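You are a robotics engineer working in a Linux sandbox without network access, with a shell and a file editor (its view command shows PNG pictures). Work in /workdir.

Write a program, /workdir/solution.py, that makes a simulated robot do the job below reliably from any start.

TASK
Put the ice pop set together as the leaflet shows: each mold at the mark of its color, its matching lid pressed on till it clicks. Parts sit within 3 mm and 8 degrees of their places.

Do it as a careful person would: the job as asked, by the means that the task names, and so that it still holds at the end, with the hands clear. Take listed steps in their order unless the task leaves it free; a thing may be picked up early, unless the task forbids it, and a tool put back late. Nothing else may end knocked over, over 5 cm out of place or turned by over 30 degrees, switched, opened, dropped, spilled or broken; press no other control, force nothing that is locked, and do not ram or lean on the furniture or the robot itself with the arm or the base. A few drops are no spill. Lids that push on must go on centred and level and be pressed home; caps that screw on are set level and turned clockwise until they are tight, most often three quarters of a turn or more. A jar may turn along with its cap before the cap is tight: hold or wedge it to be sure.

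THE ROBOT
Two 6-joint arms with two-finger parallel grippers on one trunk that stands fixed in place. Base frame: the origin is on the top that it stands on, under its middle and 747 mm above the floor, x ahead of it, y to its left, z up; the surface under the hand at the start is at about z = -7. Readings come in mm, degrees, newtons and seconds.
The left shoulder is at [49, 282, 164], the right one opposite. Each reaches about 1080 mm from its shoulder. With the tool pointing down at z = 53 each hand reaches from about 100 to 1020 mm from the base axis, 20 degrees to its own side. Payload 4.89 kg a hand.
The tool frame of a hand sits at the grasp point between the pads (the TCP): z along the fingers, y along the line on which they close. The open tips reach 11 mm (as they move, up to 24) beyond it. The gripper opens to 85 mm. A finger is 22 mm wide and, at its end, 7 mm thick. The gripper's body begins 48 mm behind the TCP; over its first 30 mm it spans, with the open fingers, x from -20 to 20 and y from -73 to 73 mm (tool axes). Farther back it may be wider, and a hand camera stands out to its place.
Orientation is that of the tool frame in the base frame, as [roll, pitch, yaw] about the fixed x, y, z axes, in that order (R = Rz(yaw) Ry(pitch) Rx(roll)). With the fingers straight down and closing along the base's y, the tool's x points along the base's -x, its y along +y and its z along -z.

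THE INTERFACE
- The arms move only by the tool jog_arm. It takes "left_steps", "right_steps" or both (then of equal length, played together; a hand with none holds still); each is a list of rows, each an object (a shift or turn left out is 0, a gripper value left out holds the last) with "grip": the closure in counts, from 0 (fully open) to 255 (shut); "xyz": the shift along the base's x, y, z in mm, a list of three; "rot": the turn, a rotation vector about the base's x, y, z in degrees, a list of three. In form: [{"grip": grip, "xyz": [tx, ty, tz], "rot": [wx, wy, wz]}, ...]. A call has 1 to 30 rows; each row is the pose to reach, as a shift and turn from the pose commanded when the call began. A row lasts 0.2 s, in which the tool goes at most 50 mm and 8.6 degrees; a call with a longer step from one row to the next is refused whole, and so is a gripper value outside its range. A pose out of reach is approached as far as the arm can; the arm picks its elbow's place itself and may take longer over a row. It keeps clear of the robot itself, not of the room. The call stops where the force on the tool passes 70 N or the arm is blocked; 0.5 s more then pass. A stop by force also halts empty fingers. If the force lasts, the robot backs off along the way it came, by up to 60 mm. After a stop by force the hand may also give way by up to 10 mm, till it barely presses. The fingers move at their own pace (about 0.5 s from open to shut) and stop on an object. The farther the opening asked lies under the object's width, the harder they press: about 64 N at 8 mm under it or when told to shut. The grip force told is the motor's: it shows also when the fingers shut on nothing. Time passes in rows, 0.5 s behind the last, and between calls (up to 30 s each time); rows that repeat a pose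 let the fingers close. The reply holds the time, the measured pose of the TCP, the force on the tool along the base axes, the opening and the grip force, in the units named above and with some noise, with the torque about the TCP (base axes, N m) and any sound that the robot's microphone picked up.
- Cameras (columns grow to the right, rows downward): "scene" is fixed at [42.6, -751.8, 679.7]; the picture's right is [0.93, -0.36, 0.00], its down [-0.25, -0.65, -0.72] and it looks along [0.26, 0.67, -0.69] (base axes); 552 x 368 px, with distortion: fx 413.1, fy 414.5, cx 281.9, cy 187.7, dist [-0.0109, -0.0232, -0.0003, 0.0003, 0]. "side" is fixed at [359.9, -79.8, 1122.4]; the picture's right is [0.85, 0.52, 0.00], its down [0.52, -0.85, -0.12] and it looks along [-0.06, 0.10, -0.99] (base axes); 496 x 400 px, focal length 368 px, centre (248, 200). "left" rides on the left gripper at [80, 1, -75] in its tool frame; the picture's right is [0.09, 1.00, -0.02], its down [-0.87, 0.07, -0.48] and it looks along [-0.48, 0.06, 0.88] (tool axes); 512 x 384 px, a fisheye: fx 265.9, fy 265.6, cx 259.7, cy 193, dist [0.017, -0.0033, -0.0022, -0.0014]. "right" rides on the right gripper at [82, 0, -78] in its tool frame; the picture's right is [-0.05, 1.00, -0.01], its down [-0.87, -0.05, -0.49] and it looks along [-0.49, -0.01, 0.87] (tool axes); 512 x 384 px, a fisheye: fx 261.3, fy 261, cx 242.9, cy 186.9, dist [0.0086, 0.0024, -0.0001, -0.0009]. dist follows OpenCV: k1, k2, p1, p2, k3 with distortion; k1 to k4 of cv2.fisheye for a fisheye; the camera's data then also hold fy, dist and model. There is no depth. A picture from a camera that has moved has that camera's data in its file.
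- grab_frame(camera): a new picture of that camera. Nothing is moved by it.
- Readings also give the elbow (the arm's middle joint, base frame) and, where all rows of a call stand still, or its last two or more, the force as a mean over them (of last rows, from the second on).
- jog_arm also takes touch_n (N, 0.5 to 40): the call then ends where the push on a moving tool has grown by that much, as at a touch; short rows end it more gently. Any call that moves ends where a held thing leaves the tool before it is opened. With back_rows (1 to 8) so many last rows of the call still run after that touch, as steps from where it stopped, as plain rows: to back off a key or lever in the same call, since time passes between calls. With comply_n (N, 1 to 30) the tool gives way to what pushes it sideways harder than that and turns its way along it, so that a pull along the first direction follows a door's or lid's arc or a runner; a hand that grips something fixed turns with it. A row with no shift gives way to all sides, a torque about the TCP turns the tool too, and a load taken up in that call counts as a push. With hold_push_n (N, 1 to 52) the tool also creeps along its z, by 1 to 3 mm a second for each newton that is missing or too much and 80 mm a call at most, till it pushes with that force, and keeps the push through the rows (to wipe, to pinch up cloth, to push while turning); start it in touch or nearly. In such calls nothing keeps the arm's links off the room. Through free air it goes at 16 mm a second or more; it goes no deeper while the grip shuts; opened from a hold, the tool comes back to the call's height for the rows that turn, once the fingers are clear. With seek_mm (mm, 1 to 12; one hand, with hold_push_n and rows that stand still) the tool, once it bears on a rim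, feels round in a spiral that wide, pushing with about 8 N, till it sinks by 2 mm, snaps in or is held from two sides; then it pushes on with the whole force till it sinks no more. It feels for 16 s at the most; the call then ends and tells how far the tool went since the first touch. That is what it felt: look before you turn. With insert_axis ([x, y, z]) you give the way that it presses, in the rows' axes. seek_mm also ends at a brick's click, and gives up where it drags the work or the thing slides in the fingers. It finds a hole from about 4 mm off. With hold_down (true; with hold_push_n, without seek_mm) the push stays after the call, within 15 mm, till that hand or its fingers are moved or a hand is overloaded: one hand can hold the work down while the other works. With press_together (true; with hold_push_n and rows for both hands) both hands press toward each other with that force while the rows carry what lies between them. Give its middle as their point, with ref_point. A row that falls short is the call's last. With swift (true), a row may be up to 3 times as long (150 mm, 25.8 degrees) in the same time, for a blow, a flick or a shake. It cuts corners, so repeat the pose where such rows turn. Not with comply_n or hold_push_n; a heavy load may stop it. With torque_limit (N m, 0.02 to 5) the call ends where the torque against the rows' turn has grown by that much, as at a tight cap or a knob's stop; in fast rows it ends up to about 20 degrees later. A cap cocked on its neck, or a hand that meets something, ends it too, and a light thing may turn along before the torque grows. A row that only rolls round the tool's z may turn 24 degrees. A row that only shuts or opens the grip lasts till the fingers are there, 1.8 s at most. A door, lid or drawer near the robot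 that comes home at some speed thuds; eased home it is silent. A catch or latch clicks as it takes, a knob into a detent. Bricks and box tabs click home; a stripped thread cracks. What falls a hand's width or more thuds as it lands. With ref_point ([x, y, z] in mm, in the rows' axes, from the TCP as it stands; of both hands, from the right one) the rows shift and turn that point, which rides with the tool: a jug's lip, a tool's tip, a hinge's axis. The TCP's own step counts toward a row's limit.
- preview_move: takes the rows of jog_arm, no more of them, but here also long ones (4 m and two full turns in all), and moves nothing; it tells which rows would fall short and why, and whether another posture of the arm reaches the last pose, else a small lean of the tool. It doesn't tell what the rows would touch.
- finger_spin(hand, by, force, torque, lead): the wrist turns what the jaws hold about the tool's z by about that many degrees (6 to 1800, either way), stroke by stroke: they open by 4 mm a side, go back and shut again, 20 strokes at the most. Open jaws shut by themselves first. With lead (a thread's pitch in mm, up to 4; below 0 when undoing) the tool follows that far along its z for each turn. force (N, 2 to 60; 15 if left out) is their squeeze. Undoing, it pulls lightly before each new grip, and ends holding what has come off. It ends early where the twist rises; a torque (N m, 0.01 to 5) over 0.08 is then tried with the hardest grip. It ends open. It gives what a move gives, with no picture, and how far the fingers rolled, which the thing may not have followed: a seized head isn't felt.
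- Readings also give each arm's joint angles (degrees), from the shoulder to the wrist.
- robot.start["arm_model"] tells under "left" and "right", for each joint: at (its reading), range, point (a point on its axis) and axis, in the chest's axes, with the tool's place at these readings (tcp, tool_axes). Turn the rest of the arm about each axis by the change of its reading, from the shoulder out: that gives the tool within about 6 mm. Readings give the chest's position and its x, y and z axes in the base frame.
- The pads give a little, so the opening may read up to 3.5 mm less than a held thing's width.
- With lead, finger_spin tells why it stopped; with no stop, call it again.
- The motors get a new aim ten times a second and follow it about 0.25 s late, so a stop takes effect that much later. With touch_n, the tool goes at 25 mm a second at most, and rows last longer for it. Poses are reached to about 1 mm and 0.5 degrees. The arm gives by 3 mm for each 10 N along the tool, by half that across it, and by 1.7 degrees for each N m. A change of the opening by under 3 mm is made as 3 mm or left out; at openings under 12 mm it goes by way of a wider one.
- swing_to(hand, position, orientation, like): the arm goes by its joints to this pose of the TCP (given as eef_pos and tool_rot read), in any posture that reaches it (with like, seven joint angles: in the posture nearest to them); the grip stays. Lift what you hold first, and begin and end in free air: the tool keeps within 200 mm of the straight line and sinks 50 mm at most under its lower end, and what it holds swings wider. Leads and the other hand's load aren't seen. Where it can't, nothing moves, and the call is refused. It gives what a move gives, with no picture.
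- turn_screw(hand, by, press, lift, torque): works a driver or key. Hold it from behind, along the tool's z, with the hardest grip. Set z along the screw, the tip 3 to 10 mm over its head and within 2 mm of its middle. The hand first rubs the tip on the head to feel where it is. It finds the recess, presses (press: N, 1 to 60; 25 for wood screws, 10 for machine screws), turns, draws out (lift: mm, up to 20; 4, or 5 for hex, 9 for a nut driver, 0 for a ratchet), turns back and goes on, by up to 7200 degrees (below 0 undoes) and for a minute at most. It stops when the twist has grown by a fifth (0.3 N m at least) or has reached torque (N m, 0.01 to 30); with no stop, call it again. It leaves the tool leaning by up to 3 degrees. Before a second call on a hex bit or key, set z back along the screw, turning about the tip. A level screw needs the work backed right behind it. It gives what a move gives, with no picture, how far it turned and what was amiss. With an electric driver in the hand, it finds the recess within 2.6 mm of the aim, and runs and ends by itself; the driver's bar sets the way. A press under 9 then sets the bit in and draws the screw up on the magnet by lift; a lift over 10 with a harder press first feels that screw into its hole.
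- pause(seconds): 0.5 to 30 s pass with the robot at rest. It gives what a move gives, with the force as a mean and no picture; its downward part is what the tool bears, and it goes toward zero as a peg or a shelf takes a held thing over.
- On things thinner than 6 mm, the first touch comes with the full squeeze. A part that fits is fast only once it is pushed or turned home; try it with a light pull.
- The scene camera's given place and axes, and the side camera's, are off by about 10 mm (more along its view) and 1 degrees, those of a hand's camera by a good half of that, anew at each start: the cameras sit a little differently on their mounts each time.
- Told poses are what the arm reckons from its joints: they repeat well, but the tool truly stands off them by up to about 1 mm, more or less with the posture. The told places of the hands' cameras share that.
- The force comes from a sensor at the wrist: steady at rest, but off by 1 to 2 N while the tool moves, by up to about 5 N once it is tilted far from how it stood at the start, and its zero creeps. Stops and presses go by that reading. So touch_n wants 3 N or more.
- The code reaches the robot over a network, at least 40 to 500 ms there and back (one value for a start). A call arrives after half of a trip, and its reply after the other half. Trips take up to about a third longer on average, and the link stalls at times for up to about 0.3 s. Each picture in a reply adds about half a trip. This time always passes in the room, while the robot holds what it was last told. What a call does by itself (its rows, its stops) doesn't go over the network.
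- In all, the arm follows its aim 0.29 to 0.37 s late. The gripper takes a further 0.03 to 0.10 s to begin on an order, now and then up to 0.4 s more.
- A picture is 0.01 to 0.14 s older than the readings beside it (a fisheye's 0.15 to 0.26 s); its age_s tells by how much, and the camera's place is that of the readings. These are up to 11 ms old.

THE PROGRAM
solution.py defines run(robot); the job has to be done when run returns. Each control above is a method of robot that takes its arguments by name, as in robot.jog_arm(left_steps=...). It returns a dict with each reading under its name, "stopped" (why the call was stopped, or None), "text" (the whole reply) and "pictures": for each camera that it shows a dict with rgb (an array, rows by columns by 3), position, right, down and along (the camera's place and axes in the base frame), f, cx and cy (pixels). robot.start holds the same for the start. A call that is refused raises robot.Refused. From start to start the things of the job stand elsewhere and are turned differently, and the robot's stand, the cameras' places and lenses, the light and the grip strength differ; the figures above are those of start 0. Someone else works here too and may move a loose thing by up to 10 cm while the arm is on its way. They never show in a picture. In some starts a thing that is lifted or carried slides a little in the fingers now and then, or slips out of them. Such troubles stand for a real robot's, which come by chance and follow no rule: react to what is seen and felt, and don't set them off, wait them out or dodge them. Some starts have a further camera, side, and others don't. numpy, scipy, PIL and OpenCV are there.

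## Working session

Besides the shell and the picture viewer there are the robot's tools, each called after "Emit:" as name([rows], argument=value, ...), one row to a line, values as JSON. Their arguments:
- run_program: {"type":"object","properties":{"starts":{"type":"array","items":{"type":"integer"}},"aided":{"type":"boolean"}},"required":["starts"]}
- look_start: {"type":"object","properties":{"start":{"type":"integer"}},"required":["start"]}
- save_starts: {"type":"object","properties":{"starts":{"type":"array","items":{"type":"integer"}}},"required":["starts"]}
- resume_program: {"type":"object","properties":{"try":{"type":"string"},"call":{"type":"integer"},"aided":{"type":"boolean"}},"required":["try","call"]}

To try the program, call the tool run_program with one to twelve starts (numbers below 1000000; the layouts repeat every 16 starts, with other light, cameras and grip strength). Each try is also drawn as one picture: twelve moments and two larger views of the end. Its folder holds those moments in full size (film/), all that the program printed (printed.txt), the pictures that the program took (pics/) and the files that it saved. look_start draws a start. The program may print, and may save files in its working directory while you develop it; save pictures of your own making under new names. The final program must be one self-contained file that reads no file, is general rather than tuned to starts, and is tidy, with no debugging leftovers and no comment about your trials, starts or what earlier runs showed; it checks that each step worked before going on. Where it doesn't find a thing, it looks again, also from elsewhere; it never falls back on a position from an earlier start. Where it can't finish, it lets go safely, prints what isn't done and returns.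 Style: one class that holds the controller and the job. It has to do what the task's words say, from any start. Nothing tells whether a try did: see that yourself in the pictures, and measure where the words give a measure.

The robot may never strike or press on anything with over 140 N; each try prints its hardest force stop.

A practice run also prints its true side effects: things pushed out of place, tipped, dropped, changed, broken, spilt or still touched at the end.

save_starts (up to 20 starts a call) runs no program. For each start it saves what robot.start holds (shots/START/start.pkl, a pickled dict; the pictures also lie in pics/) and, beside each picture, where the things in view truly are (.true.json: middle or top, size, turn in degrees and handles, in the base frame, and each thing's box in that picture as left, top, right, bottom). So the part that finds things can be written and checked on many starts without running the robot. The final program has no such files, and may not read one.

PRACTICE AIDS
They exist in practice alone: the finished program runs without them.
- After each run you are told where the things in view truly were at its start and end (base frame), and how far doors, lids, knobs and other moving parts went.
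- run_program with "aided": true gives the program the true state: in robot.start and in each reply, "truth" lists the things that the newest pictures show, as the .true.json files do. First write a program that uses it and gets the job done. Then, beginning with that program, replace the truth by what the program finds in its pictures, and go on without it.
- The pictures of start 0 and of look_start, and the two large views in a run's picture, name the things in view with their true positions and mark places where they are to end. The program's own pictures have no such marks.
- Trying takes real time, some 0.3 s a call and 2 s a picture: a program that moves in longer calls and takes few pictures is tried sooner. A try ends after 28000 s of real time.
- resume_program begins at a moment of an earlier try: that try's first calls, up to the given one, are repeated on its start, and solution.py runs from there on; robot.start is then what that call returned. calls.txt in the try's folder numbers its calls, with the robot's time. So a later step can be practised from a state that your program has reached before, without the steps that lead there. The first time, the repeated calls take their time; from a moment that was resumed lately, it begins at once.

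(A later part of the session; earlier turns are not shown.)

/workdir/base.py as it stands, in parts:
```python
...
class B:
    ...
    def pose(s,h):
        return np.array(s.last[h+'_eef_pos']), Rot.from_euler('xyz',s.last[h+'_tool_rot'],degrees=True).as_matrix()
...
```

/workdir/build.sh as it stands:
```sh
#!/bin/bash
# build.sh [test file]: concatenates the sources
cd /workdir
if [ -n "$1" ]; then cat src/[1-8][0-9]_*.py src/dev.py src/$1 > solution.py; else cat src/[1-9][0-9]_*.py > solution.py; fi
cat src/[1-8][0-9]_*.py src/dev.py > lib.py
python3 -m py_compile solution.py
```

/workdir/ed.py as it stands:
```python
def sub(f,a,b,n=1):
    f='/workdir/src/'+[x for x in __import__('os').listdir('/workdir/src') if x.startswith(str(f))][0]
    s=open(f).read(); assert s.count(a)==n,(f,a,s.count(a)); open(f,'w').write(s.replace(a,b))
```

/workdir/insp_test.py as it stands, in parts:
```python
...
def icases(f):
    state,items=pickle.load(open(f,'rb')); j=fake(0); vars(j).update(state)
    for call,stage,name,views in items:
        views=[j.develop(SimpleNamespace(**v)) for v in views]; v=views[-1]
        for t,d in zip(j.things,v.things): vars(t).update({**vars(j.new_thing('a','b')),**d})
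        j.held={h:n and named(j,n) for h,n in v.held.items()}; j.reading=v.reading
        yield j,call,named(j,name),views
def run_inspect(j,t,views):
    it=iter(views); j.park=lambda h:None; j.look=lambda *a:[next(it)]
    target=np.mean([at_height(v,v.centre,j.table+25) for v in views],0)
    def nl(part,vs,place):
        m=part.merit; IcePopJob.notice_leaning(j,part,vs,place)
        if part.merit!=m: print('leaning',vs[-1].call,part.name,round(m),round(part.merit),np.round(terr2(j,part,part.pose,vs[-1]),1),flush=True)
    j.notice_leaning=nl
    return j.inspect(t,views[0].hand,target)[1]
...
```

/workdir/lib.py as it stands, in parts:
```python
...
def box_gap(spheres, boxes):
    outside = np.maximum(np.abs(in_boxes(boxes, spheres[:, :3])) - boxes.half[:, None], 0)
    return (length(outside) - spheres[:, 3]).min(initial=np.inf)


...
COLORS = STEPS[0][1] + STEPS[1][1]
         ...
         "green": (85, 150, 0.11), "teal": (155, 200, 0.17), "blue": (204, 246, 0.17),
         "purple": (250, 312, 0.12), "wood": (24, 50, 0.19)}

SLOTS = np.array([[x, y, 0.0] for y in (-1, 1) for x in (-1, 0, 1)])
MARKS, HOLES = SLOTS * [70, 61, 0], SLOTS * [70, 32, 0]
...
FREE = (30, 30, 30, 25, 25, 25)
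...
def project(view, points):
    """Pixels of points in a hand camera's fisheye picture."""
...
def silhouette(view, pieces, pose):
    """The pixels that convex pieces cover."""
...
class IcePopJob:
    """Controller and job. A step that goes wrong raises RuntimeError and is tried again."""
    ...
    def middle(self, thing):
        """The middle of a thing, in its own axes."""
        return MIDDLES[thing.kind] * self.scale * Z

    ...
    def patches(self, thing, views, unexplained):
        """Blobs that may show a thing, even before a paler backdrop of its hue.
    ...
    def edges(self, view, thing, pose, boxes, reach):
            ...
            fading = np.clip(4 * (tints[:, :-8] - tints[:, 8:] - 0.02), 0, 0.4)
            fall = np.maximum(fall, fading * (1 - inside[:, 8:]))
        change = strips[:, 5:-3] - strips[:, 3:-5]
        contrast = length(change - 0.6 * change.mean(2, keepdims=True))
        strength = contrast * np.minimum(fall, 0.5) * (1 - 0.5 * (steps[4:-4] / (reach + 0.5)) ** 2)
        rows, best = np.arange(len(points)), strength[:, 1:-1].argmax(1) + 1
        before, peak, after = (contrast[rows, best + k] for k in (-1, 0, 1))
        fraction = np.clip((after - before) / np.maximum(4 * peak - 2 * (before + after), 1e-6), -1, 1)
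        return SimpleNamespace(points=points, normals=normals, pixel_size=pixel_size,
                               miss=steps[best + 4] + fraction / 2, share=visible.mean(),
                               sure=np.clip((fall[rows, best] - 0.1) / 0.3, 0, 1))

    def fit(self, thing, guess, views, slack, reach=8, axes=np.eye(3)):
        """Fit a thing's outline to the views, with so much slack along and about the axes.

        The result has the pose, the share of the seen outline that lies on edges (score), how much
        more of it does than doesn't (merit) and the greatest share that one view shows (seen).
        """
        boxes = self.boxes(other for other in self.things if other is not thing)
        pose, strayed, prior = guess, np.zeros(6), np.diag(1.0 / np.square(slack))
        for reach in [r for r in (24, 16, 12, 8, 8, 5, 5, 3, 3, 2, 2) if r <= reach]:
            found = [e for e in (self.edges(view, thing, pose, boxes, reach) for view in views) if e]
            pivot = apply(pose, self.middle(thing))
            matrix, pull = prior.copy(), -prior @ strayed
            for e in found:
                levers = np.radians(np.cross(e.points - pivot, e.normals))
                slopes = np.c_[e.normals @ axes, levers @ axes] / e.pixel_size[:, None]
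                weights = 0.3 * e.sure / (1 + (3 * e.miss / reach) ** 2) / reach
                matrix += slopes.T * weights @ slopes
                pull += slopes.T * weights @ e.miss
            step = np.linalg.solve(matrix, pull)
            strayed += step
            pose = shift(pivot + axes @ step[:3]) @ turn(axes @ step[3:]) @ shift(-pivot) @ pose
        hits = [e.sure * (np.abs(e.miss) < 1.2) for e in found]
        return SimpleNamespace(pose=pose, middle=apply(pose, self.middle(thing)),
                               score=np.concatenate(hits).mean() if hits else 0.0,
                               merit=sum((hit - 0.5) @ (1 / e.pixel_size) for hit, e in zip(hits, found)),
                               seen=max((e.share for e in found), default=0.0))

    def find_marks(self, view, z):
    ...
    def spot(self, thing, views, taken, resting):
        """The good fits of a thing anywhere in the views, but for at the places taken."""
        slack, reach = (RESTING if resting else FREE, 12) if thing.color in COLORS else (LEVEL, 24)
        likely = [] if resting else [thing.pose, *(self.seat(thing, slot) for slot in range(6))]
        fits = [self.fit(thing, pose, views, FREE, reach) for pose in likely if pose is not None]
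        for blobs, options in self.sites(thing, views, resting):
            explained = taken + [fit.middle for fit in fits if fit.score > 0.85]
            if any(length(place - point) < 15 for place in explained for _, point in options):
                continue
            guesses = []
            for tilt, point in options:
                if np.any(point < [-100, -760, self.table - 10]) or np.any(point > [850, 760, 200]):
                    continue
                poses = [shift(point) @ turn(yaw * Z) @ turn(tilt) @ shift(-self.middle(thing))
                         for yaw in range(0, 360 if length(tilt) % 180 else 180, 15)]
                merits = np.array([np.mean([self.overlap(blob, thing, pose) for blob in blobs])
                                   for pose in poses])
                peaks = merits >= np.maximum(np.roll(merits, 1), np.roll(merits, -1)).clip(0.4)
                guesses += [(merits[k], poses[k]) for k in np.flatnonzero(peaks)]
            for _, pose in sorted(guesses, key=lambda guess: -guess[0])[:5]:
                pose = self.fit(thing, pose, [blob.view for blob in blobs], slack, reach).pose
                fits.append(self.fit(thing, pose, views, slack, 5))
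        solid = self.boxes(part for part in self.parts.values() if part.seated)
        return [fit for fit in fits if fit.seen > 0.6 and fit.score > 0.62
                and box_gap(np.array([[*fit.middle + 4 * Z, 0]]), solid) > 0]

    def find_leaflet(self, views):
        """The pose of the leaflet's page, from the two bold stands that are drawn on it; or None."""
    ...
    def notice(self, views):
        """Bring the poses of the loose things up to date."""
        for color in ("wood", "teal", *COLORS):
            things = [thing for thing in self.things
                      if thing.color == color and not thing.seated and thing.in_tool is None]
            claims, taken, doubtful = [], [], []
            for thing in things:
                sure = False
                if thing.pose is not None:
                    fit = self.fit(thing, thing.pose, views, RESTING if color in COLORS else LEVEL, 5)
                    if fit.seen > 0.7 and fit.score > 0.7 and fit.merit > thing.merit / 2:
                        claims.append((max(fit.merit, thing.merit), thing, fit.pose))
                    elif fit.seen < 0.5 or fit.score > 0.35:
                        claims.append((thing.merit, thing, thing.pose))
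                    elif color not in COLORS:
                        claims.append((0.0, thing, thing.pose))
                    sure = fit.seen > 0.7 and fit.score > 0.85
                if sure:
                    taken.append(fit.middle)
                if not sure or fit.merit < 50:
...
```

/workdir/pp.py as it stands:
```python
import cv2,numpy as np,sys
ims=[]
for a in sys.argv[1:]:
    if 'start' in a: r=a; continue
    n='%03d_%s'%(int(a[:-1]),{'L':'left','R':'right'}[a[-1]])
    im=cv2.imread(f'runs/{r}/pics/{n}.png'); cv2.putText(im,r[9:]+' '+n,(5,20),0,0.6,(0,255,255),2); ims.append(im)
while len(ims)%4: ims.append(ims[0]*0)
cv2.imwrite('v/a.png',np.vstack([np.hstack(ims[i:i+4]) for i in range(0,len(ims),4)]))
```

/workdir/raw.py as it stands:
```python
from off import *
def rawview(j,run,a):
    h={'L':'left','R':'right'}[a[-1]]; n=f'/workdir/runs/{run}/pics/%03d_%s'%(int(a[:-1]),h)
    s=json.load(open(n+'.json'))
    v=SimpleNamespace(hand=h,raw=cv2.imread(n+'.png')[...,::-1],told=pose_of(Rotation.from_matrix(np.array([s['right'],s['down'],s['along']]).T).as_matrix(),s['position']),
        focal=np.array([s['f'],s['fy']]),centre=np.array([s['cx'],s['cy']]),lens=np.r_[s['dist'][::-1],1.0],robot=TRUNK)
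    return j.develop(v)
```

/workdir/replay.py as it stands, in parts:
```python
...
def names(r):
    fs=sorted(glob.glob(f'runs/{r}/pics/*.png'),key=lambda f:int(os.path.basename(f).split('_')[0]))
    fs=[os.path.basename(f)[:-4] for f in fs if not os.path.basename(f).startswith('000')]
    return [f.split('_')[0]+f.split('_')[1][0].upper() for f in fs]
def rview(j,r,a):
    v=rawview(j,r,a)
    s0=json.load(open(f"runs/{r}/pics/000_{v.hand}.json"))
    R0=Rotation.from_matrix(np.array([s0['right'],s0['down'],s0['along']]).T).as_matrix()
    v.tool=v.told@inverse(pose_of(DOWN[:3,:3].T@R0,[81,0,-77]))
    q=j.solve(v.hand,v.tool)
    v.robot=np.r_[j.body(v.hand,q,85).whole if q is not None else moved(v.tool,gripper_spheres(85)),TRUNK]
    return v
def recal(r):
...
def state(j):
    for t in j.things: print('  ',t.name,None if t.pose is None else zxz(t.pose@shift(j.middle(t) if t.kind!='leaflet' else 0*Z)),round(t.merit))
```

```bash
cd /workdir && python3 - <<'E'
from ed import sub
sub(10,'''         "purple": (250, 312, 0.12), "wood": (24, 50, 0.19)}
''','''         "purple": (250, 312, 0.12), "wood": (24, 50, 0.19)}
HUES = np.array([269, 221, 120, 50, 25, 2])  # the usual ones of COLORS
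''')
sub(30,'''        return SimpleNamespace(points=points, normals=normals, pixel_size=pixel_size,
''','''        return SimpleNamespace(view=view, points=points, normals=normals, pixel_size=pixel_size,
''')
sub(30,'''        more of it does than doesn't (merit) and the greatest share that one view shows (seen).
''','''        more of it does than doesn't (merit), the greatest share that one view shows (seen) and the
        views that show most of it.
''')
sub(30,'''                               seen=max((e.share for e in found), default=0.0))
''','''                               seen=max((e.share for e in found), default=0.0),
                               views=[e.view for e in found if e.share > 0.6])

    def mistaken(self, thing, fit):
        """Whether a part was fitted to something whose hue is rather that of another part."""
        if thing.color not in COLORS or not fit.views:
            return False
        pieces, own = self.pieces(thing, fit.pose), COLORS.index(thing.color)
        hsv = np.concatenate([view.hsv[silhouette(view, pieces, fit.pose) > 0] for view in fit.views])
        offsets = np.abs((hsv[:, :1] - HUES + 180) % 360 - 180)
        offsets[:, own] -= thing.troubles
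        return np.bincount(offsets.argmin(1), hsv[:, 1] ** 2, 6).argmax() != own
''')
sub(30,'''                and box_gap(np.array([[*fit.middle + 4 * Z, 0]]), solid) > 0]
''','''                and box_gap(np.array([[*fit.middle + 4 * Z, 0]]), solid) > 0
                and not self.mistaken(thing, fit)]
''')
sub(40,'''                    if fit.seen > 0.7 and fit.score > 0.7 and fit.merit > thing.merit / 2:
''','''                    if fit.score > 0.7 and self.mistaken(thing, fit):
                        fit.score = 0.0
                    if fit.seen > 0.7 and fit.score > 0.7 and fit.merit > thing.merit / 2:
''')
E
./build.sh; cat replay.py; cat insp_test.py; grep -n "orange lid" runs/038_start6428/log.txt | head -40; ls runs/038_start6428/pics | tr '\n' ' ' | cut -c1-3000
```

```text
"""offline calibration from a clean run's pictures: j=recal(run); v=rview(j,run,'578R')"""
from raw import *
import os
def names(r):
    fs=sorted(glob.glob(f'runs/{r}/pics/*.png'),key=lambda f:int(os.path.basename(f).split('_')[0]))
    fs=[os.path.basename(f)[:-4] for f in fs if not os.path.basename(f).startswith('000')]
    return [f.split('_')[0]+f.split('_')[1][0].upper() for f in fs]
def rview(j,r,a):
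    v=rawview(j,r,a)
    s0=json.load(open(f"runs/{r}/pics/000_{v.hand}.json"))
    R0=Rotation.from_matrix(np.array([s0['right'],s0['down'],s0['along']]).T).as_matrix()
    v.tool=v.told@inverse(pose_of(DOWN[:3,:3].T@R0,[81,0,-77]))
    q=j.solve(v.hand,v.tool)
    v.robot=np.r_[j.body(v.hand,q,85).whole if q is not None else moved(v.tool,gripper_spheres(85)),TRUNK]
    return v
def recal(r):
    s=int(r.split('start')[1]); ns=names(r); hs=''.join(n[-1] for n in ns)
    m=re.match(r'(L{7,})(R{10,})(LLL)',hs)
    j=fake(0); sightings={}
    for hand,part in (('left',ns[:m.end(1)]),('right',ns[m.start(2):m.start(2)+9])):
        vs=[rview(j,r,a) for a in part]
        for view in vs:
            smooth = cv2.blur(view.raw, (5, 5)).reshape(-1, 3)
            white = smooth[smooth.min(1) >= np.percentile(smooth.min(1), 99)].mean(0)
            j.gains[hand] = white.mean() / white
            pose, slots = j.find_marks(j.develop(view), j.table + FRAME_ON_TABLE)
            if len(slots)==6: j.slots=slots; j.frame.pose=pose; break
        seen=[]
        for view in vs[-8:]:
            j.develop(view)
            pose, _ = j.find_marks(view, j.frame.pose[2, 3])
            if pose is not None:
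                result = j.fit(j.frame, pose, [view], FREE, 12)
                if result.score > 0.7 and result.seen > 0.7: seen.append((view,result.pose))
        sightings[hand]=seen
        bar = np.linspace(-80 * X, 80 * X, 9)[None]
        white = np.concatenate([sample(view.raw, project(view, apply(pose, bar)))[0] for view, pose in seen]) + 1.0
        j.gains[hand] = np.median(white.mean(1, keepdims=True) / white, axis=0)
    solved, j.scale, worst = j.solve_mounts(sightings)
    j.mount = {hand: mount for hand, (mount, _) in zip(HANDS, solved)}
    j.frame.pose = solved[-1][1]
    j.table = np.mean([frame[2, 3] for _, frame in solved]) - FRAME_ON_TABLE * j.scale
    w=world(s%16 if s%16!=2 else 18); j.bounds=w.bounds; j.leaflet.pose=w.leaflet.pose; j.surveyed=True
    for part in (ns[m.end(2)-3:m.end(2)],ns[m.start(3):m.end(3)]):
        vs=[rview(j,r,a) for a in part]; j.notice(vs[:1]); j.notice(vs)
    j.worst=worst
    return j
def state(j):
    for t in j.things: print('  ',t.name,None if t.pose is None else zxz(t.pose@shift(j.middle(t) if t.kind!='leaflet' else 0*Z)),round(t.merit))
from held_test import *
def icases(f):
    state,items=pickle.load(open(f,'rb')); j=fake(0); vars(j).update(state)
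    for call,stage,name,views in items:
        views=[j.develop(SimpleNamespace(**v)) for v in views]; v=views[-1]
        for t,d in zip(j.things,v.things): vars(t).update({**vars(j.new_thing('a','b')),**d})
        j.held={h:n and named(j,n) for h,n in v.held.items()}; j.reading=v.reading
        yield j,call,named(j,name),views
def run_inspect(j,t,views):
    it=iter(views); j.park=lambda h:None; j.look=lambda *a:[next(it)]
    target=np.mean([at_height(v,v.centre,j.table+25) for v in views],0)
    def nl(part,vs,place):
        m=part.merit; IcePopJob.notice_leaning(j,part,vs,place)
        if part.merit!=m: print('leaning',vs[-1].call,part.name,round(m),round(part.merit),np.round(terr2(j,part,part.pose,vs[-1]),1),flush=True)
    j.notice_leaning=nl
    return j.inspect(t,views[0].hand,target)[1]
def one(f):
    rows=[]
    for j,call,t,views in icases(f):
        fit=run_inspect(j,t,views)
        rows.append((f[10:-4],call,t.name,*((fit.score,*terr2(j,t,fit.pose,views[-1])) if fit else (0,np.nan,np.nan))))
    return rows
if __name__=='__main__':
    R=sum(Pool(2).map(one,sorted(glob.glob('/tmp/insp/*.pkl')),1),[]); pickle.dump(R,open('/tmp/insp_%s.res'%sys.argv[1],'wb'))
    for kind in('mold','lid'):
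        A=np.array([r[3:] for r in R if kind in r[2]]); F=A[A[:,0]>0]
        print(kind,len(A),'found',len(F),'score %.3f p5 %.2f'%(F[:,0].mean(),np.percentile(F[:,0],5)),'bad',int(((F[:,1]>3.5)|(F[:,2]>5)).sum()),'very',int(((F[:,1]>10)|(F[:,2]>15)).sum()),'median',np.nanmedian(F[:,1:],0))
    if len(sys.argv)>2:
        B={r[:3]:r for r in pickle.load(open('/tmp/insp_%s.res'%sys.argv[2],'rb'))}
        cls=lambda r:0 if not r[3] else 1 if r[4]<3.5 and r[5]<5 else 2
        for r in R:
            if r[:3] in B and cls(r)!=cls(B[r[:3]]): print(*r[:3],np.round(B[r[:3]][3:],2),np.round(r[3:],2))
513:856 == orange lid
514:856 locate orange lid
515:856 inspect orange lid right 
516:865 pick orange lid
517:869   fit pick orange lid score 0.98 seen 0.85 moved 0.5 0.1 err 1.4 0.9
518:869 take right orange lid  
524:883   fit measure_held orange lid score 0.48 seen 0.62 moved 1.0 0.7 err 1.0 0.7
525:883   fit measure_held orange lid score 0.50 seen 0.63 moved 1.2 0.6 err 0.8 0.8
526:883   fit measure_held orange lid score 0.47 seen 0.66 moved 7.1 0.5 err 4.4 1.3
527:883   fit measure_held orange lid score 0.51 seen 0.62 moved 9.2 0.8 err 1.0 0.8
528:883   fit measure_held orange lid score 0.51 seen 0.64 moved 7.5 3.1 err 1.6 2.4
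529:883   fit measure_held orange lid score 0.31 seen 0.79 moved 7.6 1.3 err 18.0 1.1
530:883   fit measure_held orange lid score 0.16 seen 0.88 moved 7.3 4.0 err 28.5 3.4
531:883   fit measure_held orange lid score 0.37 seen 0.66 moved 1.4 3.4 err 2.8 9.8
532:883   fit measure_held orange lid score 0.26 seen 0.66 moved 1.7 3.6 err 4.0 10.7
533:883   fit measure_held orange lid score 0.35 seen 0.65 moved 2.6 4.6 err 3.2 8.2
534:883   fit measure_held orange lid score 0.55 seen 0.64 moved 4.6 3.9 err 2.0 7.4
535:883   fit measure_held orange lid score 0.39 seen 0.66 moved 1.4 1.2 err 9.3 24.7
536:883   fit measure_held orange lid score 0.42 seen 0.65 moved 5.6 2.1 err 2.3 22.1
537:883   fit measure_held orange lid score 0.41 seen 0.68 moved 5.2 0.9 err 7.5 41.7
538:883   fit measure_held orange lid score 0.30 seen 0.68 moved 3.4 0.3 err 9.9 39.0
539:883   fit measure_held orange lid score 0.37 seen 0.76 moved 8.1 4.8 err 9.3 60.6
540:883   fit measure_held orange lid score 0.36 seen 0.73 moved 4.0 3.7 err 17.6 50.5
541:883   fit measure_held orange lid score 0.36 seen 0.80 moved 6.9 5.8 err 14.1 76.6
542:883   fit measure_held orange lid score 0.22 seen 0.80 moved 5.5 2.3 err 15.1 71.5
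543:883   fit measure_held orange lid score 0.51 seen 0.67 moved 6.2 11.0 err 4.8 1.9
544:883   fit measure_held orange lid score 0.40 seen 0.70 moved 4.1 4.9 err 6.2 6.4
545:883   fit measure_held orange lid score 0.33 seen 0.88 moved 5.4 1.6 err 9.6 24.2
546:883   fit measure_held orange lid score 0.27 seen 0.79 moved 1.4 1.8 err 6.2 26.0
547:883   fit measure_held orange lid score 0.37 seen 0.67 moved 7.8 1.2 err 7.0 42.0
548:883   fit measure_held orange lid score 0.43 seen 0.72 moved 4.6 0.9 err 4.0 40.0
549:883   fit measure_held orange lid score 0.41 seen 0.76 moved 3.8 4.1 err 8.2 59.8
550:883   fit measure_held orange lid score 0.37 seen 0.69 moved 6.2 3.9 err 3.9 50.3
551:883   fit measure_held orange lid score 0.39 seen 0.77 moved 4.7 4.0 err 8.8 66.8
552:883   fit measure_held orange lid score 0.30 seen 0.78 moved 8.1 4.9 err 9.7 64.3
553:883   fit measure_held orange lid score 0.25 seen 0.94 moved 3.8 5.1 err 18.5 17.9
554:883   fit measure_held orange lid score 0.53 seen 1.00 moved 7.5 4.8 err 26.9 6.4
555:883   fit measure_held orange lid score 0.21 seen 0.99 moved 2.7 0.5 err 20.6 25.6
556:883   fit measure_held orange lid score 0.41 seen 0.89 moved 1.5 0.9 err 19.2 25.0
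557:883   fit measure_held orange lid score 0.22 seen 0.87 moved 2.7 2.4 err 15.8 38.4
000_left.json 000_left.png 000_right.json 000_right.png 000_scene.json 000_scene.png 000_side.json 000_side.png 006_left.json 006_left.png 011_left.json 011_left.png 016_left.json 016_left.png 020_left.json 020_left.png 025_left.json 025_left.png 030_left.json 030_left.png 035_left.json 035_left.png 040_left.json 040_left.png 045_left.json 045_left.png 050_left.json 050_left.png 056_right.json 056_right.png 061_right.json 061_right.png 066_right.json 066_right.png 071_right.json 071_right.png 076_right.json 076_right.png 081_right.json 081_right.png 086_right.json 086_right.png 091_right.json 091_right.png 096_right.json 096_right.png 1004_left.json 1004_left.png 1008_left.json 1008_left.png 1012_left.json 1012_left.png 1016_left.json 1016_left.png 101_right.json 101_right.png 1020_left.json 1020_left.png 1024_left.json 1024_left.png 1028_left.json 1028_left.png 1032_left.json 1032_left.png 1036_left.json 1036_left.png 1040_left.json 1040_left.png 1044_left.json 1044_left.png 1051_right.json 1051_right.png 1055_right.json 1055_right.png 1059_right.json 1059_right.png 105_right.json 105_right.png 1064_left.json 1064_left.png 1068_left.json 1068_left.png 1072_left.json 1072_left.png 1076_left.json 1076_left.png 1080_left.json 1080_left.png 1084_left.json 1084_left.png 1088_left.json 1088_left.png 1092_left.json 1092_left.png 1097_left.json 1097_left.png 1101_left.json 1101_left.png 1105_left.json 1105_left.png 1109_left.json 1109_left.png 110_right.json 110_right.png 1113_left.json 1113_left.png 1117_left.json 1117_left.png 1121_left.json 1121_left.png 1125_left.json 1125_left.png 1129_left.json 1129_left.png 1133_left.json 1133_left.png 1137_left.json 1137_left.png 1142_right.json 1142_right.png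 1147_right.json 1147_right.png 1151_right.json 1151_right.png 1156_left.json 1156_left.png 115_right.json 115_right.png 1160_left.json 1160_left.png 1164_left.json 1164_left.png 1168_left.json 1168_left.png 1173_right.json 1173_right.png 1177_right.json 1177_right.png 1182_left.json 1182_left.png 1186_left.json 1186_left.png 1190_left.json 1190_left.png 1194_left.json 1194_left.png 1198_left.json 1198_left.png 119_right.json 119_right.png 1203_left.json 1203_left.png 1207_left.json 1207_left.png 1211_left.json 1211_left.png 1215_left.json 1215_left.png 1220_right.json 1220_right.png 1224_right.json 1224_right.png 1228_right.json 1228_right.png 1233_left.json 1233_left.png 1237_left.json 1237_left.png 1241_left.json 1241_left.png 1245_left.json 1245_left.png 1249_left.json 1249_left.png 1253_left.json 1253_left.png 1258_left.json 1258_left.png 125_left.json 125_left.png 1262_left.json 1262_left.png 1266_left.json 1266_left.png 1270_left.json 1270_left.png 1274_left.json 1274_left.png 1278_left.json 1278_left.png 1282_left.json 1282_left.png 1286_left.json 1286_left.png 1290_left.json 1290_left.png 1294_left.json 1294_left.png 1298_left.json 1298_left.png 1302_left.json 1302_left.png 1306_left.json 1306_left.png 130_left.json 130_left.png 1311_right.json 131
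```

```bash
cd /workdir && cat > a.py <<'E'
from replay import *
r='038_start6428'
j=recal(r); ns=names(r)
pair=[n for n in ns if 856<int(n[:-1])<=866]; print(pair)
vs=[rview(j,r,a) for a in pair[:2]]
for t in j.parts.values():
    if t.kind=='mold' or t.color not in('red','orange'): t.pose=None
o=j.parts['lid','orange']; rd=j.parts['lid','red']
o.pose=rd.pose.copy()
real=IcePopJob.mistaken
for name,f in (('off',lambda *a:False),('on',real)):
    IcePopJob.mistaken=f
    for t in (o,rd):
        for resting in (True,False):
            print(name,t.name,resting,[(f.middle.round(),round(f.score,2)) for f in j.spot(t,vs,[],resting)][:3])
o.merit=100; j.notice(vs); print(o.pose, rd.merit)
E
python3 a.py
cat > conf_test.py <<'E'
from insp_test import *
NB={'red':['orange'],'orange':['red','yellow'],'yellow':['orange'],'blue':['purple'],'purple':['blue'],'green':[]}
def one(f):
    rows=[]
    for j,call,t,views in icases(f):
        if t.color not in NB: continue
        fits=j.spot(t,views,[],True)
        if not fits: rows.append((f,call,t.name,None)); continue
        best=max(fits,key=lambda f:f.merit); t.pose=best.pose
        for c in NB[t.color]:
            o=j.parts[t.kind,c]; keep=dict(vars(o)); o.seated=False; o.in_tool=None; o.pose=None
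            fit=j.fit(o,best.pose,views,FREE,5)
            o.troubles=0; a=j.mistaken(o,fit); o.troubles=5; b=j.mistaken(o,fit)
            rows.append((f,call,t.name,c,fit.score,fit.seen,a,b)); vars(o).update(keep)
    return rows
if __name__=='__main__':
    R=sum(Pool(2).map(one,sorted(glob.glob('/tmp/insp/*.pkl')),1),[])
    print('none',sum(r[3] is None for r in R)); R=[r for r in R if r[3]]
    for k in sorted({r[2:4] for r in R}):
        Q=[r for r in R if r[2:4]==k]; G=[r for r in Q if r[4]>0.62 and r[5]>0.6]
        print(k,len(Q),'outline fits',len(G),'pass gate',sum(not r[6] for r in G),'with troubles',sum(not r[7] for r in G))
E
time python3 conf_test.py
```

```text
['866R']
off orange lid True []
off orange lid False []
off red lid True []
off red lid False []
on orange lid True []
on orange lid False []
on red lid True []
on red lid False []
[[  -0.03   -1.      0.    379.57]
 [   1.     -0.03    0.   -209.52]
 [  -0.      0.      1.      0.75]
 [   0.      0.      0.      1.  ]] 43.93408731874517
none 145
('blue lid', 'purple') 28 outline fits 28 pass gate 0 with troubles 0
('blue mold', 'purple') 35 outline fits 1 pass gate 0 with troubles 0
('orange lid', 'red') 28 outline fits 27 pass gate 0 with troubles 0
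('orange lid', 'yellow') 28 outline fits 27 pass gate 0 with troubles 0
('orange mold', 'red') 31 outline fits 0 pass gate 0 with troubles 0
('orange mold', 'yellow') 31 outline fits 1 pass gate 0 with troubles 0
('purple lid', 'blue') 40 outline fits 40 pass gate 0 with troubles 0
('purple mold', 'blue') 29 outline fits 2 pass gate 0 with troubles 0
('red lid', 'orange') 22 outline fits 20 pass gate 0 with troubles 0
('red mold', 'orange') 31 outline fits 1 pass gate 0 with troubles 0
('yellow lid', 'orange') 27 outline fits 26 pass gate 0 with troubles 0
('yellow mold', 'orange') 40 outline fits 5 pass gate 0 with troubles 1
real	2m16.961s
user	4m24.720s
sys	0m0.671s
```

```bash
cd /workdir && sed -i 's/856<int(n\[:-1\])<=866/858<int(n[:-1])<=880/' a.py && python3 a.py; (python3 insp_test.py v6c v6 > /tmp/insp_v6c.txt 2>&1 &); cat src/t_room2.py | tail -20; cat src/t_room1.py | tail -8
```

```text
['866R', '871R', '875R']
off orange lid True []
off orange lid False []
off red lid True []
off red lid False []
on orange lid True []
on orange lid False []
on red lid True []
on red lid False []
[[  -0.03   -1.      0.    379.57]
 [   1.     -0.03    0.   -209.52]
 [  -0.      0.      1.      0.75]
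 [   0.      0.      0.      1.  ]] 43.93408731874517
        except RuntimeError as e: s.say('!! error in',name,e); raise
        if name=='take': s.say('  width %.1f want %.1f cost %.1f'%(s.opening(a[0]),a[2].width,a[2].cost),s.reading[a[0]+'_grasp_force'],s.reading[a[0]+'_wrist_force'])
        if name=='finish' and not all(t.seated for t in s.things if t is s.now): s.say('!! not seated'); print('not seated',s.now.name)
        return r
    setattr(Dev,name,f)
for n in 'locate inspect sweep pick take hand_over lay_down set_in make_room try_pull finish'.split(): wrap(n)
def home(s,t): s.now=t; s.say('==',t.name); IcePopJob.bring_home(s,t)
Dev.bring_home=home
def run(robot):
    j=Dev(Spy(robot))
    if j.robot.truth: true_poses(j.robot.truth)
    try: j.run()
    except Exception: traceback.print_exc()
    j.say('cpu',time.process_time())
    pickle.dump(dict(views=j.views,state={k:x for k,x in vars(j).items() if k not in('robot',)}),open('survey.pkl','wb'))
Dev.pushes=lambda s,t:iter(())
def rg(s,t):
    if t.name=='purple lid' and box_gap(moved(t.pose,s.spheres(t)),s.boxes([s.parts['lid','orange']]))<20: return []
    return IcePopJob.ranked_grasps(s,t)
Dev.ranked_grasps=rg
def run(robot):
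    j=Dev(Spy(robot))
    if j.robot.truth: true_poses(j.robot.truth)
    try: j.run()
    except Exception: traceback.print_exc()
    j.say('cpu',time.process_time())
    pickle.dump(dict(views=j.views,state={k:x for k,x in vars(j).items() if k not in('robot',)}),open('survey.pkl','wb'))
Dev.notice_leaning=lambda *a:None
```

```bash
cd /workdir && python3 pp.py 038_start6428 866R 871R 875R 879R 2>&1 | tail -2; python3 -c "
from replay import *
ns=names('038_start6428'); print([n for n in ns if 840<int(n[:-1])<900])"; sed -n 855,880p runs/038_start6428/calls.txt | cut -c1-100
```

```text
           ~~~~~~~~~~~~~~~^^^^^^^^^^^^^^^^^^^^^^^^^^^^^^^^^^^^^^^
ValueError: all the input arrays must have same number of dimensions, but the array at index 0 has 3 dimension(s) and the array at index 3 has 1 dimension(s)
['845R', '847L', '866R', '871R', '875R', '886R', '888L', '898R']
855 1486.2 s jog_arm
856 1489.6 s jog_arm
857 1493.5 s jog_arm
858 1496.4 s jog_arm
859 1497.3 s jog_arm
860 1498.4 s pause
861 1498.5 s grab_frame
862 1503.2 s jog_arm
863 1504.1 s jog_arm
864 1505.2 s pause
865 1505.3 s grab_frame
866 1509.1 s jog_arm
867 1512.6 s jog_arm
868 1513.7 s pause
869 1513.8 s grab_frame
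870 1517.4 s jog_arm
871 1518.5 s jog_arm
872 1519.5 s jog_arm
873 1520.6 s jog_arm
874 1521.9 s jog_arm
875 1523.8 s jog_arm
876 1526.8 s jog_arm
877 1531.3 s jog_arm
878 1536.1 s jog_arm
879 1537.3 s jog_arm
880 1538.4 s pause
```

```bash
cd /workdir && python3 pp.py 038_start6428 866R 871R 875R 886R 2>&1 | tail -2; cat >> a.py <<'E'
state(j); print(j.worst)
for v in vs: print(v.pose[:3,3].round(), [(b.point.round(),b.size) for b in j.patches(rd,[v],False)])
E
python3 a.py | tail -22
```

```text
 [   1.     -0.03    0.   -209.52]
 [  -0.      0.      1.      0.75]
 [   0.      0.      0.      1.  ]] 43.93408731874517
   white frame [469.2, 139.8, 11.0, -106.8, 0.0] 0
   teal stand [230.3, 101.6, 3.5, 159.2, 0.0] 80
   wood block [378.7, -165.9, 33.3, 91.7, 0.0] 100
   white leaflet [620.0, 173.0, -8.3, -90.0, 55.0] 0
   purple mold [344.6, 206.0, 16.5, 166.4, 81.7] 8
   blue mold None 0
   green mold None 0
   yellow mold None 0
   orange mold None 0
   red mold None 0
   purple lid None 0
   blue lid None 0
   green lid None 0
   yellow lid [162.4, -98.6, 7.0, -178.5, 106.0] 131
   orange lid [379.6, -209.4, 57.5, 91.8, 0.1] 100
   red lid [379.6, -209.4, 57.5, 91.8, 0.1] 44
0.39757567745622735
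[  71. -106.  245.] [(array([152.,  86.,  22.]), np.int32(621)), (array([181., 154.,  22.]), np.int32(2130)), (array([ 437., -216.,   22.]), np.int32(245))]
[ 227. -161.  245.] [(array([118., 153.,  22.]), np.int32(395))]
```

View /workdir/v/a.png

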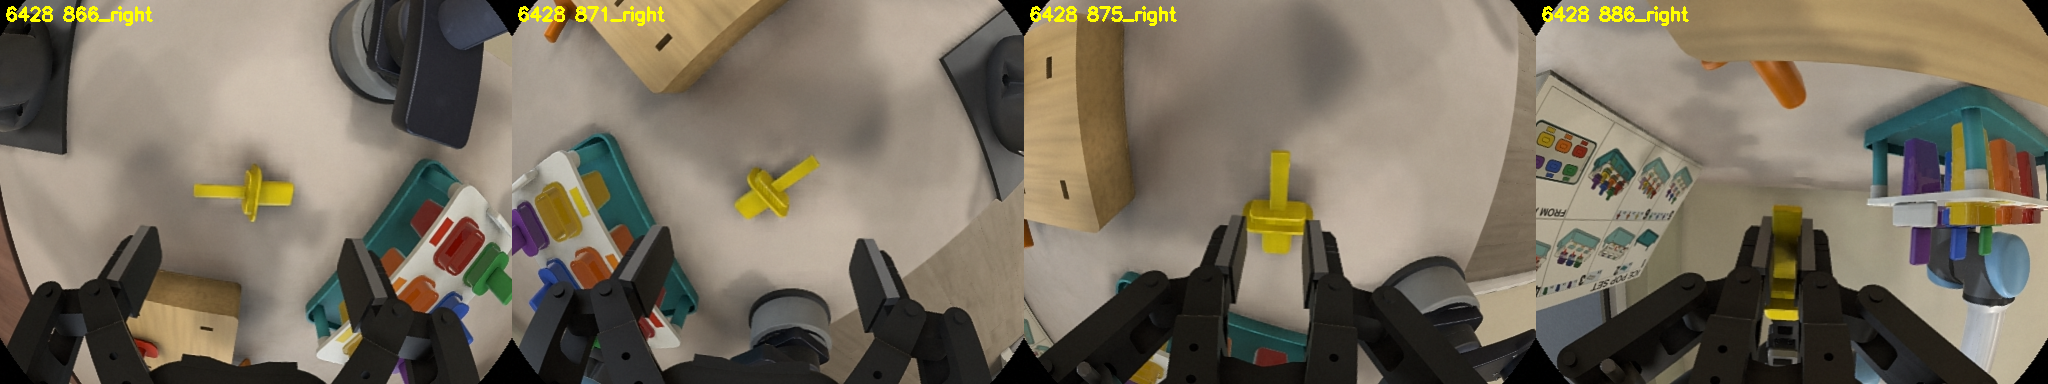

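```bash
cd /workdir && python3 -c "
from replay import *
ns=names('038_start6428'); print([n for n in ns if 890<int(n[:-1])<970])"; sed -i 's/858<int(n\[:-1\])<=880/925<int(n[:-1])<=960/' a.py && python3 a.py | head -14
```

```text
['898R', '900L', '906R', '908L', '925R', '929R', '933R', '945L', '947R', '966R']
['929R', '933R', '945L', '947R']
off orange lid True [(array([458., -66.,  17.]), np.float64(0.69))]
off orange lid False [(array([ 380., -210.,   56.]), np.float64(0.97))]
off red lid True [(array([ 380., -210.,   56.]), np.float64(0.96))]
off red lid False [(array([ 380., -210.,   56.]), np.float64(0.97))]
on orange lid True [(array([458., -66.,  17.]), np.float64(0.69))]
on orange lid False []
on red lid True [(array([ 380., -210.,   56.]), np.float64(0.96))]
on red lid False [(array([ 380., -210.,   56.]), np.float64(0.97))]
[[  -0.16   -0.86   -0.48  485.34]
 [   0.32   -0.5     0.81 -111.89]
 [  -0.93   -0.02    0.35   -3.23]
 [   0.      0.      0.      1.  ]] 88.86923720449121
   white frame [469.2, 139.8, 11.0, -106.8, 0.0] 0
```

```bash
cd /workdir && ./build.sh t_room2.py && echo ok
```

```text
ok
```

Emit:
run_program(starts=[6428], aided=true)

```text
start 6428: the program ran to its end; ended at 1514 s after 883 calls; force stops 0; side effects: none; picture: runs/039_start6428/film.png
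truly, at the start (base frame, mm): ice pop stand middle [231.0, 102.0, 27.0], turned -20.0 degrees; mold frame middle [469.0, 139.0, 11.0], turned -107.0 degrees; ice pop mold middle [426.0, 351.0, 6.0], turned -103.0 degrees; ice pop mold middle [287.0, 276.0, 6.0], turned -71.0 degrees; ice pop mold middle [274.0, 425.0, 6.0], turned 62.0 degrees; ice pop mold middle [397.0, 429.0, 6.0], turned 85.0 degrees; ice pop mold middle [533.0, 433.0, 6.0], turned 84.0 degrees; ice pop mold middle [280.0, 534.0, 6.0], turned 82.0 degrees; stick lid middle [380.0, -210.0, 48.0], turned 92.0 degrees; stick lid middle [459.0, -72.0, 14.0], turned 70.0 degrees; stick lid middle [163.0, -107.0, 10.0], turned -178.0 degrees; stick lid middle [195.0, -239.0, 10.0], turned 159.0 degrees; stick lid middle [609.0, -154.0, 10.0], turned -175.0 degrees; stick lid middle [417.0, -40.0, 10.0], turned -48.0 degrees; ice pop set leaflet middle [720.0, 173.0, 118.0], turned -90.0 degrees; drying block middle [379.0, -167.0, 20.0], turned -88.0 degrees
truly, at the end (base frame, mm): ice pop stand middle [233.0, 102.0, 27.0], turned -20.0 degrees; mold frame middle [233.0, 101.0, 70.0], turned -20.0 degrees; ice pop mold middle [158.0, 95.0, 45.0], turned -20.0 degrees; ice pop mold middle [222.0, 72.0, 45.0], turned -20.0 degrees; ice pop mold middle [288.0, 47.0, 45.0], turned -19.0 degrees; ice pop mold middle [178.0, 154.0, 45.0], turned 160.0 degrees; ice pop mold middle [243.0, 130.0, 45.0], turned -20.0 degrees; ice pop mold middle [308.0, 107.0, 45.0], turned -20.0 degrees; stick lid middle [158.0, 95.0, 81.0], turned -20.0 degrees; stick lid middle [222.0, 72.0, 81.0], turned 160.0 degrees; stick lid middle [288.0, 47.0, 81.0], turned -20.0 degrees; stick lid middle [178.0, 153.0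, 81.0], turned -20.0 degrees; stick lid middle [243.0, 130.0, 81.0], turned -20.0 degrees; stick lid middle [308.0, 107.0, 81.0], turned -20.0 degrees
The set is put together.
```

```bash
cd /workdir && awk '/== purple lid/,/== blue lid/' runs/039_start6428/log.txt | grep -v "fit measure_held" | head -40; cat /tmp/insp_v6c.txt | tail; ./build.sh t_room1.py
```

```text
525 == purple lid
525 locate purple lid
525 inspect purple lid right 
533 pick purple lid
533 make_room purple lid
533 pick orange lid
537   fit pick orange lid score 0.99 seen 1.00 moved 0.2 0.4 err 14.7 122.7
537 take right orange lid  
542   width 20.9 want 23.7 cost 22.2 97.6 [1.5, 0.6, -0.5]
543 lay_down right
545   touch lay_down {'step': 5, 'touch_n': 4} [ 0.7 -0.1  3.8]
547 locate purple lid
547 inspect purple lid right 
556 pick purple lid
562   fit pick purple lid score 0.99 seen 0.80 moved 0.6 0.0 err 0.8 0.6
562 take right purple lid  
567   width 11.7 want 11.9 cost 5.2 97.3 [-0.1, -0.8, -1.0]
568 hand_over right  
576   fit hand_over purple lid score 0.82 seen 1.00 moved 0.1 0.0 err 1.2 1.0
577 take left purple lid  
582   width 12.1 want 11.9 cost 0.0 98.3 [1.9, 0.1, 1.0]
588 set_in left 
596   fit sight_seat white frame score 1.00 seen 0.79 moved 0.3 0.5 err 0.4 0.3
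596   fit sight_seat white frame score 0.99 seen 1.00 moved 0.3 0.1 err 0.5 0.3
596   fit sight_seat white frame score 1.00 seen 1.00 moved 0.4 0.1 err 0.5 0.3
604   touch set_in {'step': 2, 'touch_n': 5} [-0.2  0.1 10.4]
604 finish left
605 !! snap None [0.3, 1.0, 15.8] [-1.2, -0.6, 0.1]
605   push 15 None [308.1 107.3 116.2] [0.3, 1.0, 15.8]
606   push None None [307.9 107.3 116.2] [1.9, -0.5, 4.6]
609 == blue lid
mold 253 found 239 score 0.933 p5 0.82 bad 9 very 0 median [0.96 0.4 ]
lid 279 found 244 score 0.949 p5 0.84 bad 3 very 2 median [0.85 0.3 ]
017_start39 304 blue mold [0.89 0.75 2.7 ] [ 0. nan nan]
017_start44 274 blue mold [0.82 1.66 1.8 ] [ 0. nan nan]
019_start58 610 red mold [0.65 2.05 6.9 ] [ 0. nan nan]
```

Emit:
run_program(starts=[6428], aided=true)

```text
start 6428: the program ran to its end; ended at 1806 s after 1024 calls; force stops 0; side effects: none; picture: runs/040_start6428/film.png
truly, at the start (base frame, mm): ice pop stand middle [231.0, 102.0, 27.0], turned -20.0 degrees; mold frame middle [469.0, 139.0, 11.0], turned -107.0 degrees; ice pop mold middle [426.0, 351.0, 6.0], turned -103.0 degrees; ice pop mold middle [287.0, 276.0, 6.0], turned -71.0 degrees; ice pop mold middle [274.0, 425.0, 6.0], turned 62.0 degrees; ice pop mold middle [397.0, 429.0, 6.0], turned 85.0 degrees; ice pop mold middle [533.0, 433.0, 6.0], turned 84.0 degrees; ice pop mold middle [280.0, 534.0, 6.0], turned 82.0 degrees; stick lid middle [380.0, -210.0, 48.0], turned 92.0 degrees; stick lid middle [459.0, -72.0, 14.0], turned 70.0 degrees; stick lid middle [163.0, -107.0, 10.0], turned -178.0 degrees; stick lid middle [195.0, -239.0, 10.0], turned 159.0 degrees; stick lid middle [609.0, -154.0, 10.0], turned -175.0 degrees; stick lid middle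 [417.0, -40.0, 10.0], turned -48.0 degrees; ice pop set leaflet middle [720.0, 173.0, 118.0], turned -90.0 degrees; drying block middle [379.0, -167.0, 20.0], turned -88.0 degrees
truly, at the end (base frame, mm): ice pop stand middle [232.0, 102.0, 27.0], turned -20.0 degrees; mold frame middle [233.0, 103.0, 70.0], turned -20.0 degrees; ice pop mold middle [157.0, 96.0, 45.0], turned -20.0 degrees; ice pop mold middle [223.0, 73.0, 45.0], turned -20.0 degrees; ice pop mold middle [287.0, 50.0, 45.0], turned -20.0 degrees; ice pop mold middle [179.0, 156.0, 45.0], turned 160.0 degrees; ice pop mold middle [244.0, 133.0, 45.0], turned -20.0 degrees; ice pop mold middle [309.0, 108.0, 45.0], turned 161.0 degrees; stick lid middle [157.0, 96.0, 81.0], turned -20.0 degrees; stick lid middle [223.0, 73.0, 81.0], turned 159.0 degrees; stick lid middle [287.0, 50.0, 81.0], turned 160.0 degrees; stick lid middle [179.0, 156.0, 81.0], turned 160.0 degrees; stick lid middle [244.0, 133.0, 81.0], turned 160.0 degrees; stick lid middle [309.0, 108.0, 81.0], turned -20.0 degrees
purple mold: the purple mold has slipped from the right hand
purple mold: the purple mold isn't found
purple lid: the purple lid isn't seen in the right hand
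purple lid: the purple lid isn't seen in the right hand
purple lid: the purple lid isn't seen in the right hand
purple lid: the purple lid has slipped from the left hand
not seated orange lid
The set is put together.
```

```bash
cd /workdir && awk '/== purple lid/,/== blue lid/' runs/040_start6428/log.txt | grep -v "fit measure_held" | head -60;  awk '/== orange lid/,/== red lid/' runs/040_start6428/log.txt | grep -v "fit measure_held" | head -70
cat > b.py <<'E'
from insp_test import *
ims=[]
for r,c in (('017_start39',304),('017_start44',274),('019_start58',610)):
    for j,call,t,views in icases(f'/tmp/insp/{r}.pkl'):
        if call!=c: continue
        real=IcePopJob.mistaken; IcePopJob.mistaken=lambda *a:False
        fit=run_inspect(j,t,views); IcePopJob.mistaken=real
        print(r,t.troubles,len(fit.views),j.mistaken(t,fit))
        for v in views:
            m=silhouette(v,j.pieces(t,fit.pose),fit.pose); h=v.hsv[m>0]
            print('  ',any(v is w for w in fit.views),np.bincount(np.abs((h[:,:1]-HUES+180)%360-180).argmin(1),h[:,1]**2,6).round())
            im=v.raw.copy(); cv2.drawContours(im,cv2.findContours(m,0,1)[0],-1,(255,255,255),1)
            x,y=project(v,fit.middle).astype(int); im=cv2.getRectSubPix(im,(160,160),(int(x),int(y))); ims.append(cv2.resize(im,(320,320)))
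cv2.imwrite('v/a.png',np.hstack(ims)[...,::-1])
E
python3 b.py
```

```text
620 == purple lid
620 locate purple lid
620 inspect purple lid right 
628 pick purple lid
633   fit pick purple lid score 0.98 seen 0.60 moved 0.2 0.0 err 0.3 0.6
633 take right purple lid  
638   width 4.8 want 3.5 cost 44.1 93.6 [-1.3, 4.5, 12.4]
639 hand_over right  
647 !! error in hand_over the purple lid isn't seen in the right hand
647 hand_over right  
655 !! error in hand_over the purple lid isn't seen in the right hand
655 hand_over right  
663 !! error in hand_over the purple lid isn't seen in the right hand
663 lay_down right
666   touch lay_down {'step': 5, 'touch_n': 4} [ 0.4 -0.5  4. ]
668 locate purple lid
668 inspect purple lid left 
677 pick purple lid
681   fit pick purple lid score 1.00 seen 0.78 moved 0.3 0.1 err 17.2 147.9
681 take left purple lid  
686   width 11.7 want 11.9 cost 6.6 97.6 [0.8, 0.2, 1.0]
687 hand_over left  
688 !! thud stopped in row 14 (left hand): the held thing left the tool; the commanded pose is now the measured one [1.4, 0.2, 0.5] [-0.5, -0.3, -0.5]
688 !! arrive left at [-2.3, -0.7, 126.4, 124.9, 63.5, -24.4] other [-19.9, -21.0, 89.9, 68.7, 89.9, -20.0] goal [ 11.89  12.84 132.36 156.98  45.88 -72.88]
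688 !! error in hand_over the purple lid has slipped from the left hand
688 locate purple lid
688 inspect purple lid left 
696 inspect purple lid left 
704 pick purple lid
708   fit pick purple lid score 0.99 seen 0.78 moved 0.2 0.1 err 1.3 0.2
708 take left purple lid  
713   width 11.7 want 11.9 cost 5.2 97.8 [1.4, -1.1, 0.4]
714 hand_over left  
722   fit hand_over purple lid score 1.00 seen 1.00 moved 0.0 0.0 err 1.9 0.6
723 take right purple lid  
728   width 12.1 want 11.9 cost 0.0 97.7 [-0.8, 0.3, 0.7]
734 set_in right 
742   fit sight_seat white frame score 0.98 seen 0.77 moved 1.4 0.5 err 1.1 0.9
742   fit sight_seat white frame score 1.00 seen 0.79 moved 1.4 0.2 err 1.0 0.3
742   fit sight_seat white frame score 0.98 seen 0.79 moved 1.4 0.1 err 1.0 0.5
750   touch set_in {'step': 2, 'touch_n': 5} [ 0.3  0.5 15.3]
751 !! snap stopped in row 4 (right hand): it sank and bears again, or is held from two sides; the commanded pose is now the measured one [1.4, 0.1, 0.4] [-1.0, 0.6, 1.4]
751   push 12 4 [308.9 106.4 115. ] [-1.0, 0.6, 1.4]
751 finish right
754 == blue lid
925 == orange lid
925 locate orange lid
925 inspect orange lid right 
934 pick orange lid
938   fit pick orange lid score 0.95 seen 0.75 moved 0.4 0.4 err 15.3 122.9
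938 take right orange lid  
943   width 12.1 want 11.9 cost 16.4 97.6 [-1.7, -1.4, -1.4]
944 set_in right 
951   fit sight_seat white frame score 0.98 seen 0.72 moved 1.0 0.5 err 1.2 0.7
951   fit sight_seat white frame score 1.00 seen 0.36 moved 0.6 0.8 err 0.9 0.2
951   fit sight_seat white frame score 0.98 seen 0.73 moved 0.2 0.5 err 1.0 0.3
959   touch set_in {'step': 2, 'touch_n': 5} [-0.3  0.3 10.1]
959 finish right
962 !! not seated
962 locate orange lid
962 inspect orange lid left 
971 pick orange lid
975   fit pick orange lid score 0.98 seen 1.00 moved 0.5 0.1 err 0.8 0.4
975 take left orange lid  
977   width 12.1 want 11.9 cost 0.0 97.6 [1.1, 0.0, 1.8]
977 finish left
978 !! snap None [-0.9, 2.7, 14.5] [-1.1, 0.3, -0.1]
978   push 15 None [223.   72.5 116.4] [-0.9, 2.7, 14.5]
979   push None None [223.1  72.7 116.5] [-0.5, -1.2, 6.0]
980   push None None [222.9  73.  116.5] [0.7, -0.4, 4.2]
982 == red lid
017_start39 1 1 True
   True [410. 331.   0.   0.   0.   0.]
   False [267. 106.   0.   0.   0.   0.]
017_start44 1 1 True
   True [391. 324.   0.   0.   0.   0.]
   False [ 21. 813.   0.   0.   0.   0.]
019_start58 1 1 True
   True [  0.   0.   0.   0. 268.  72.]
   False [  0.   1.   0.   0. 109. 498.]
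```

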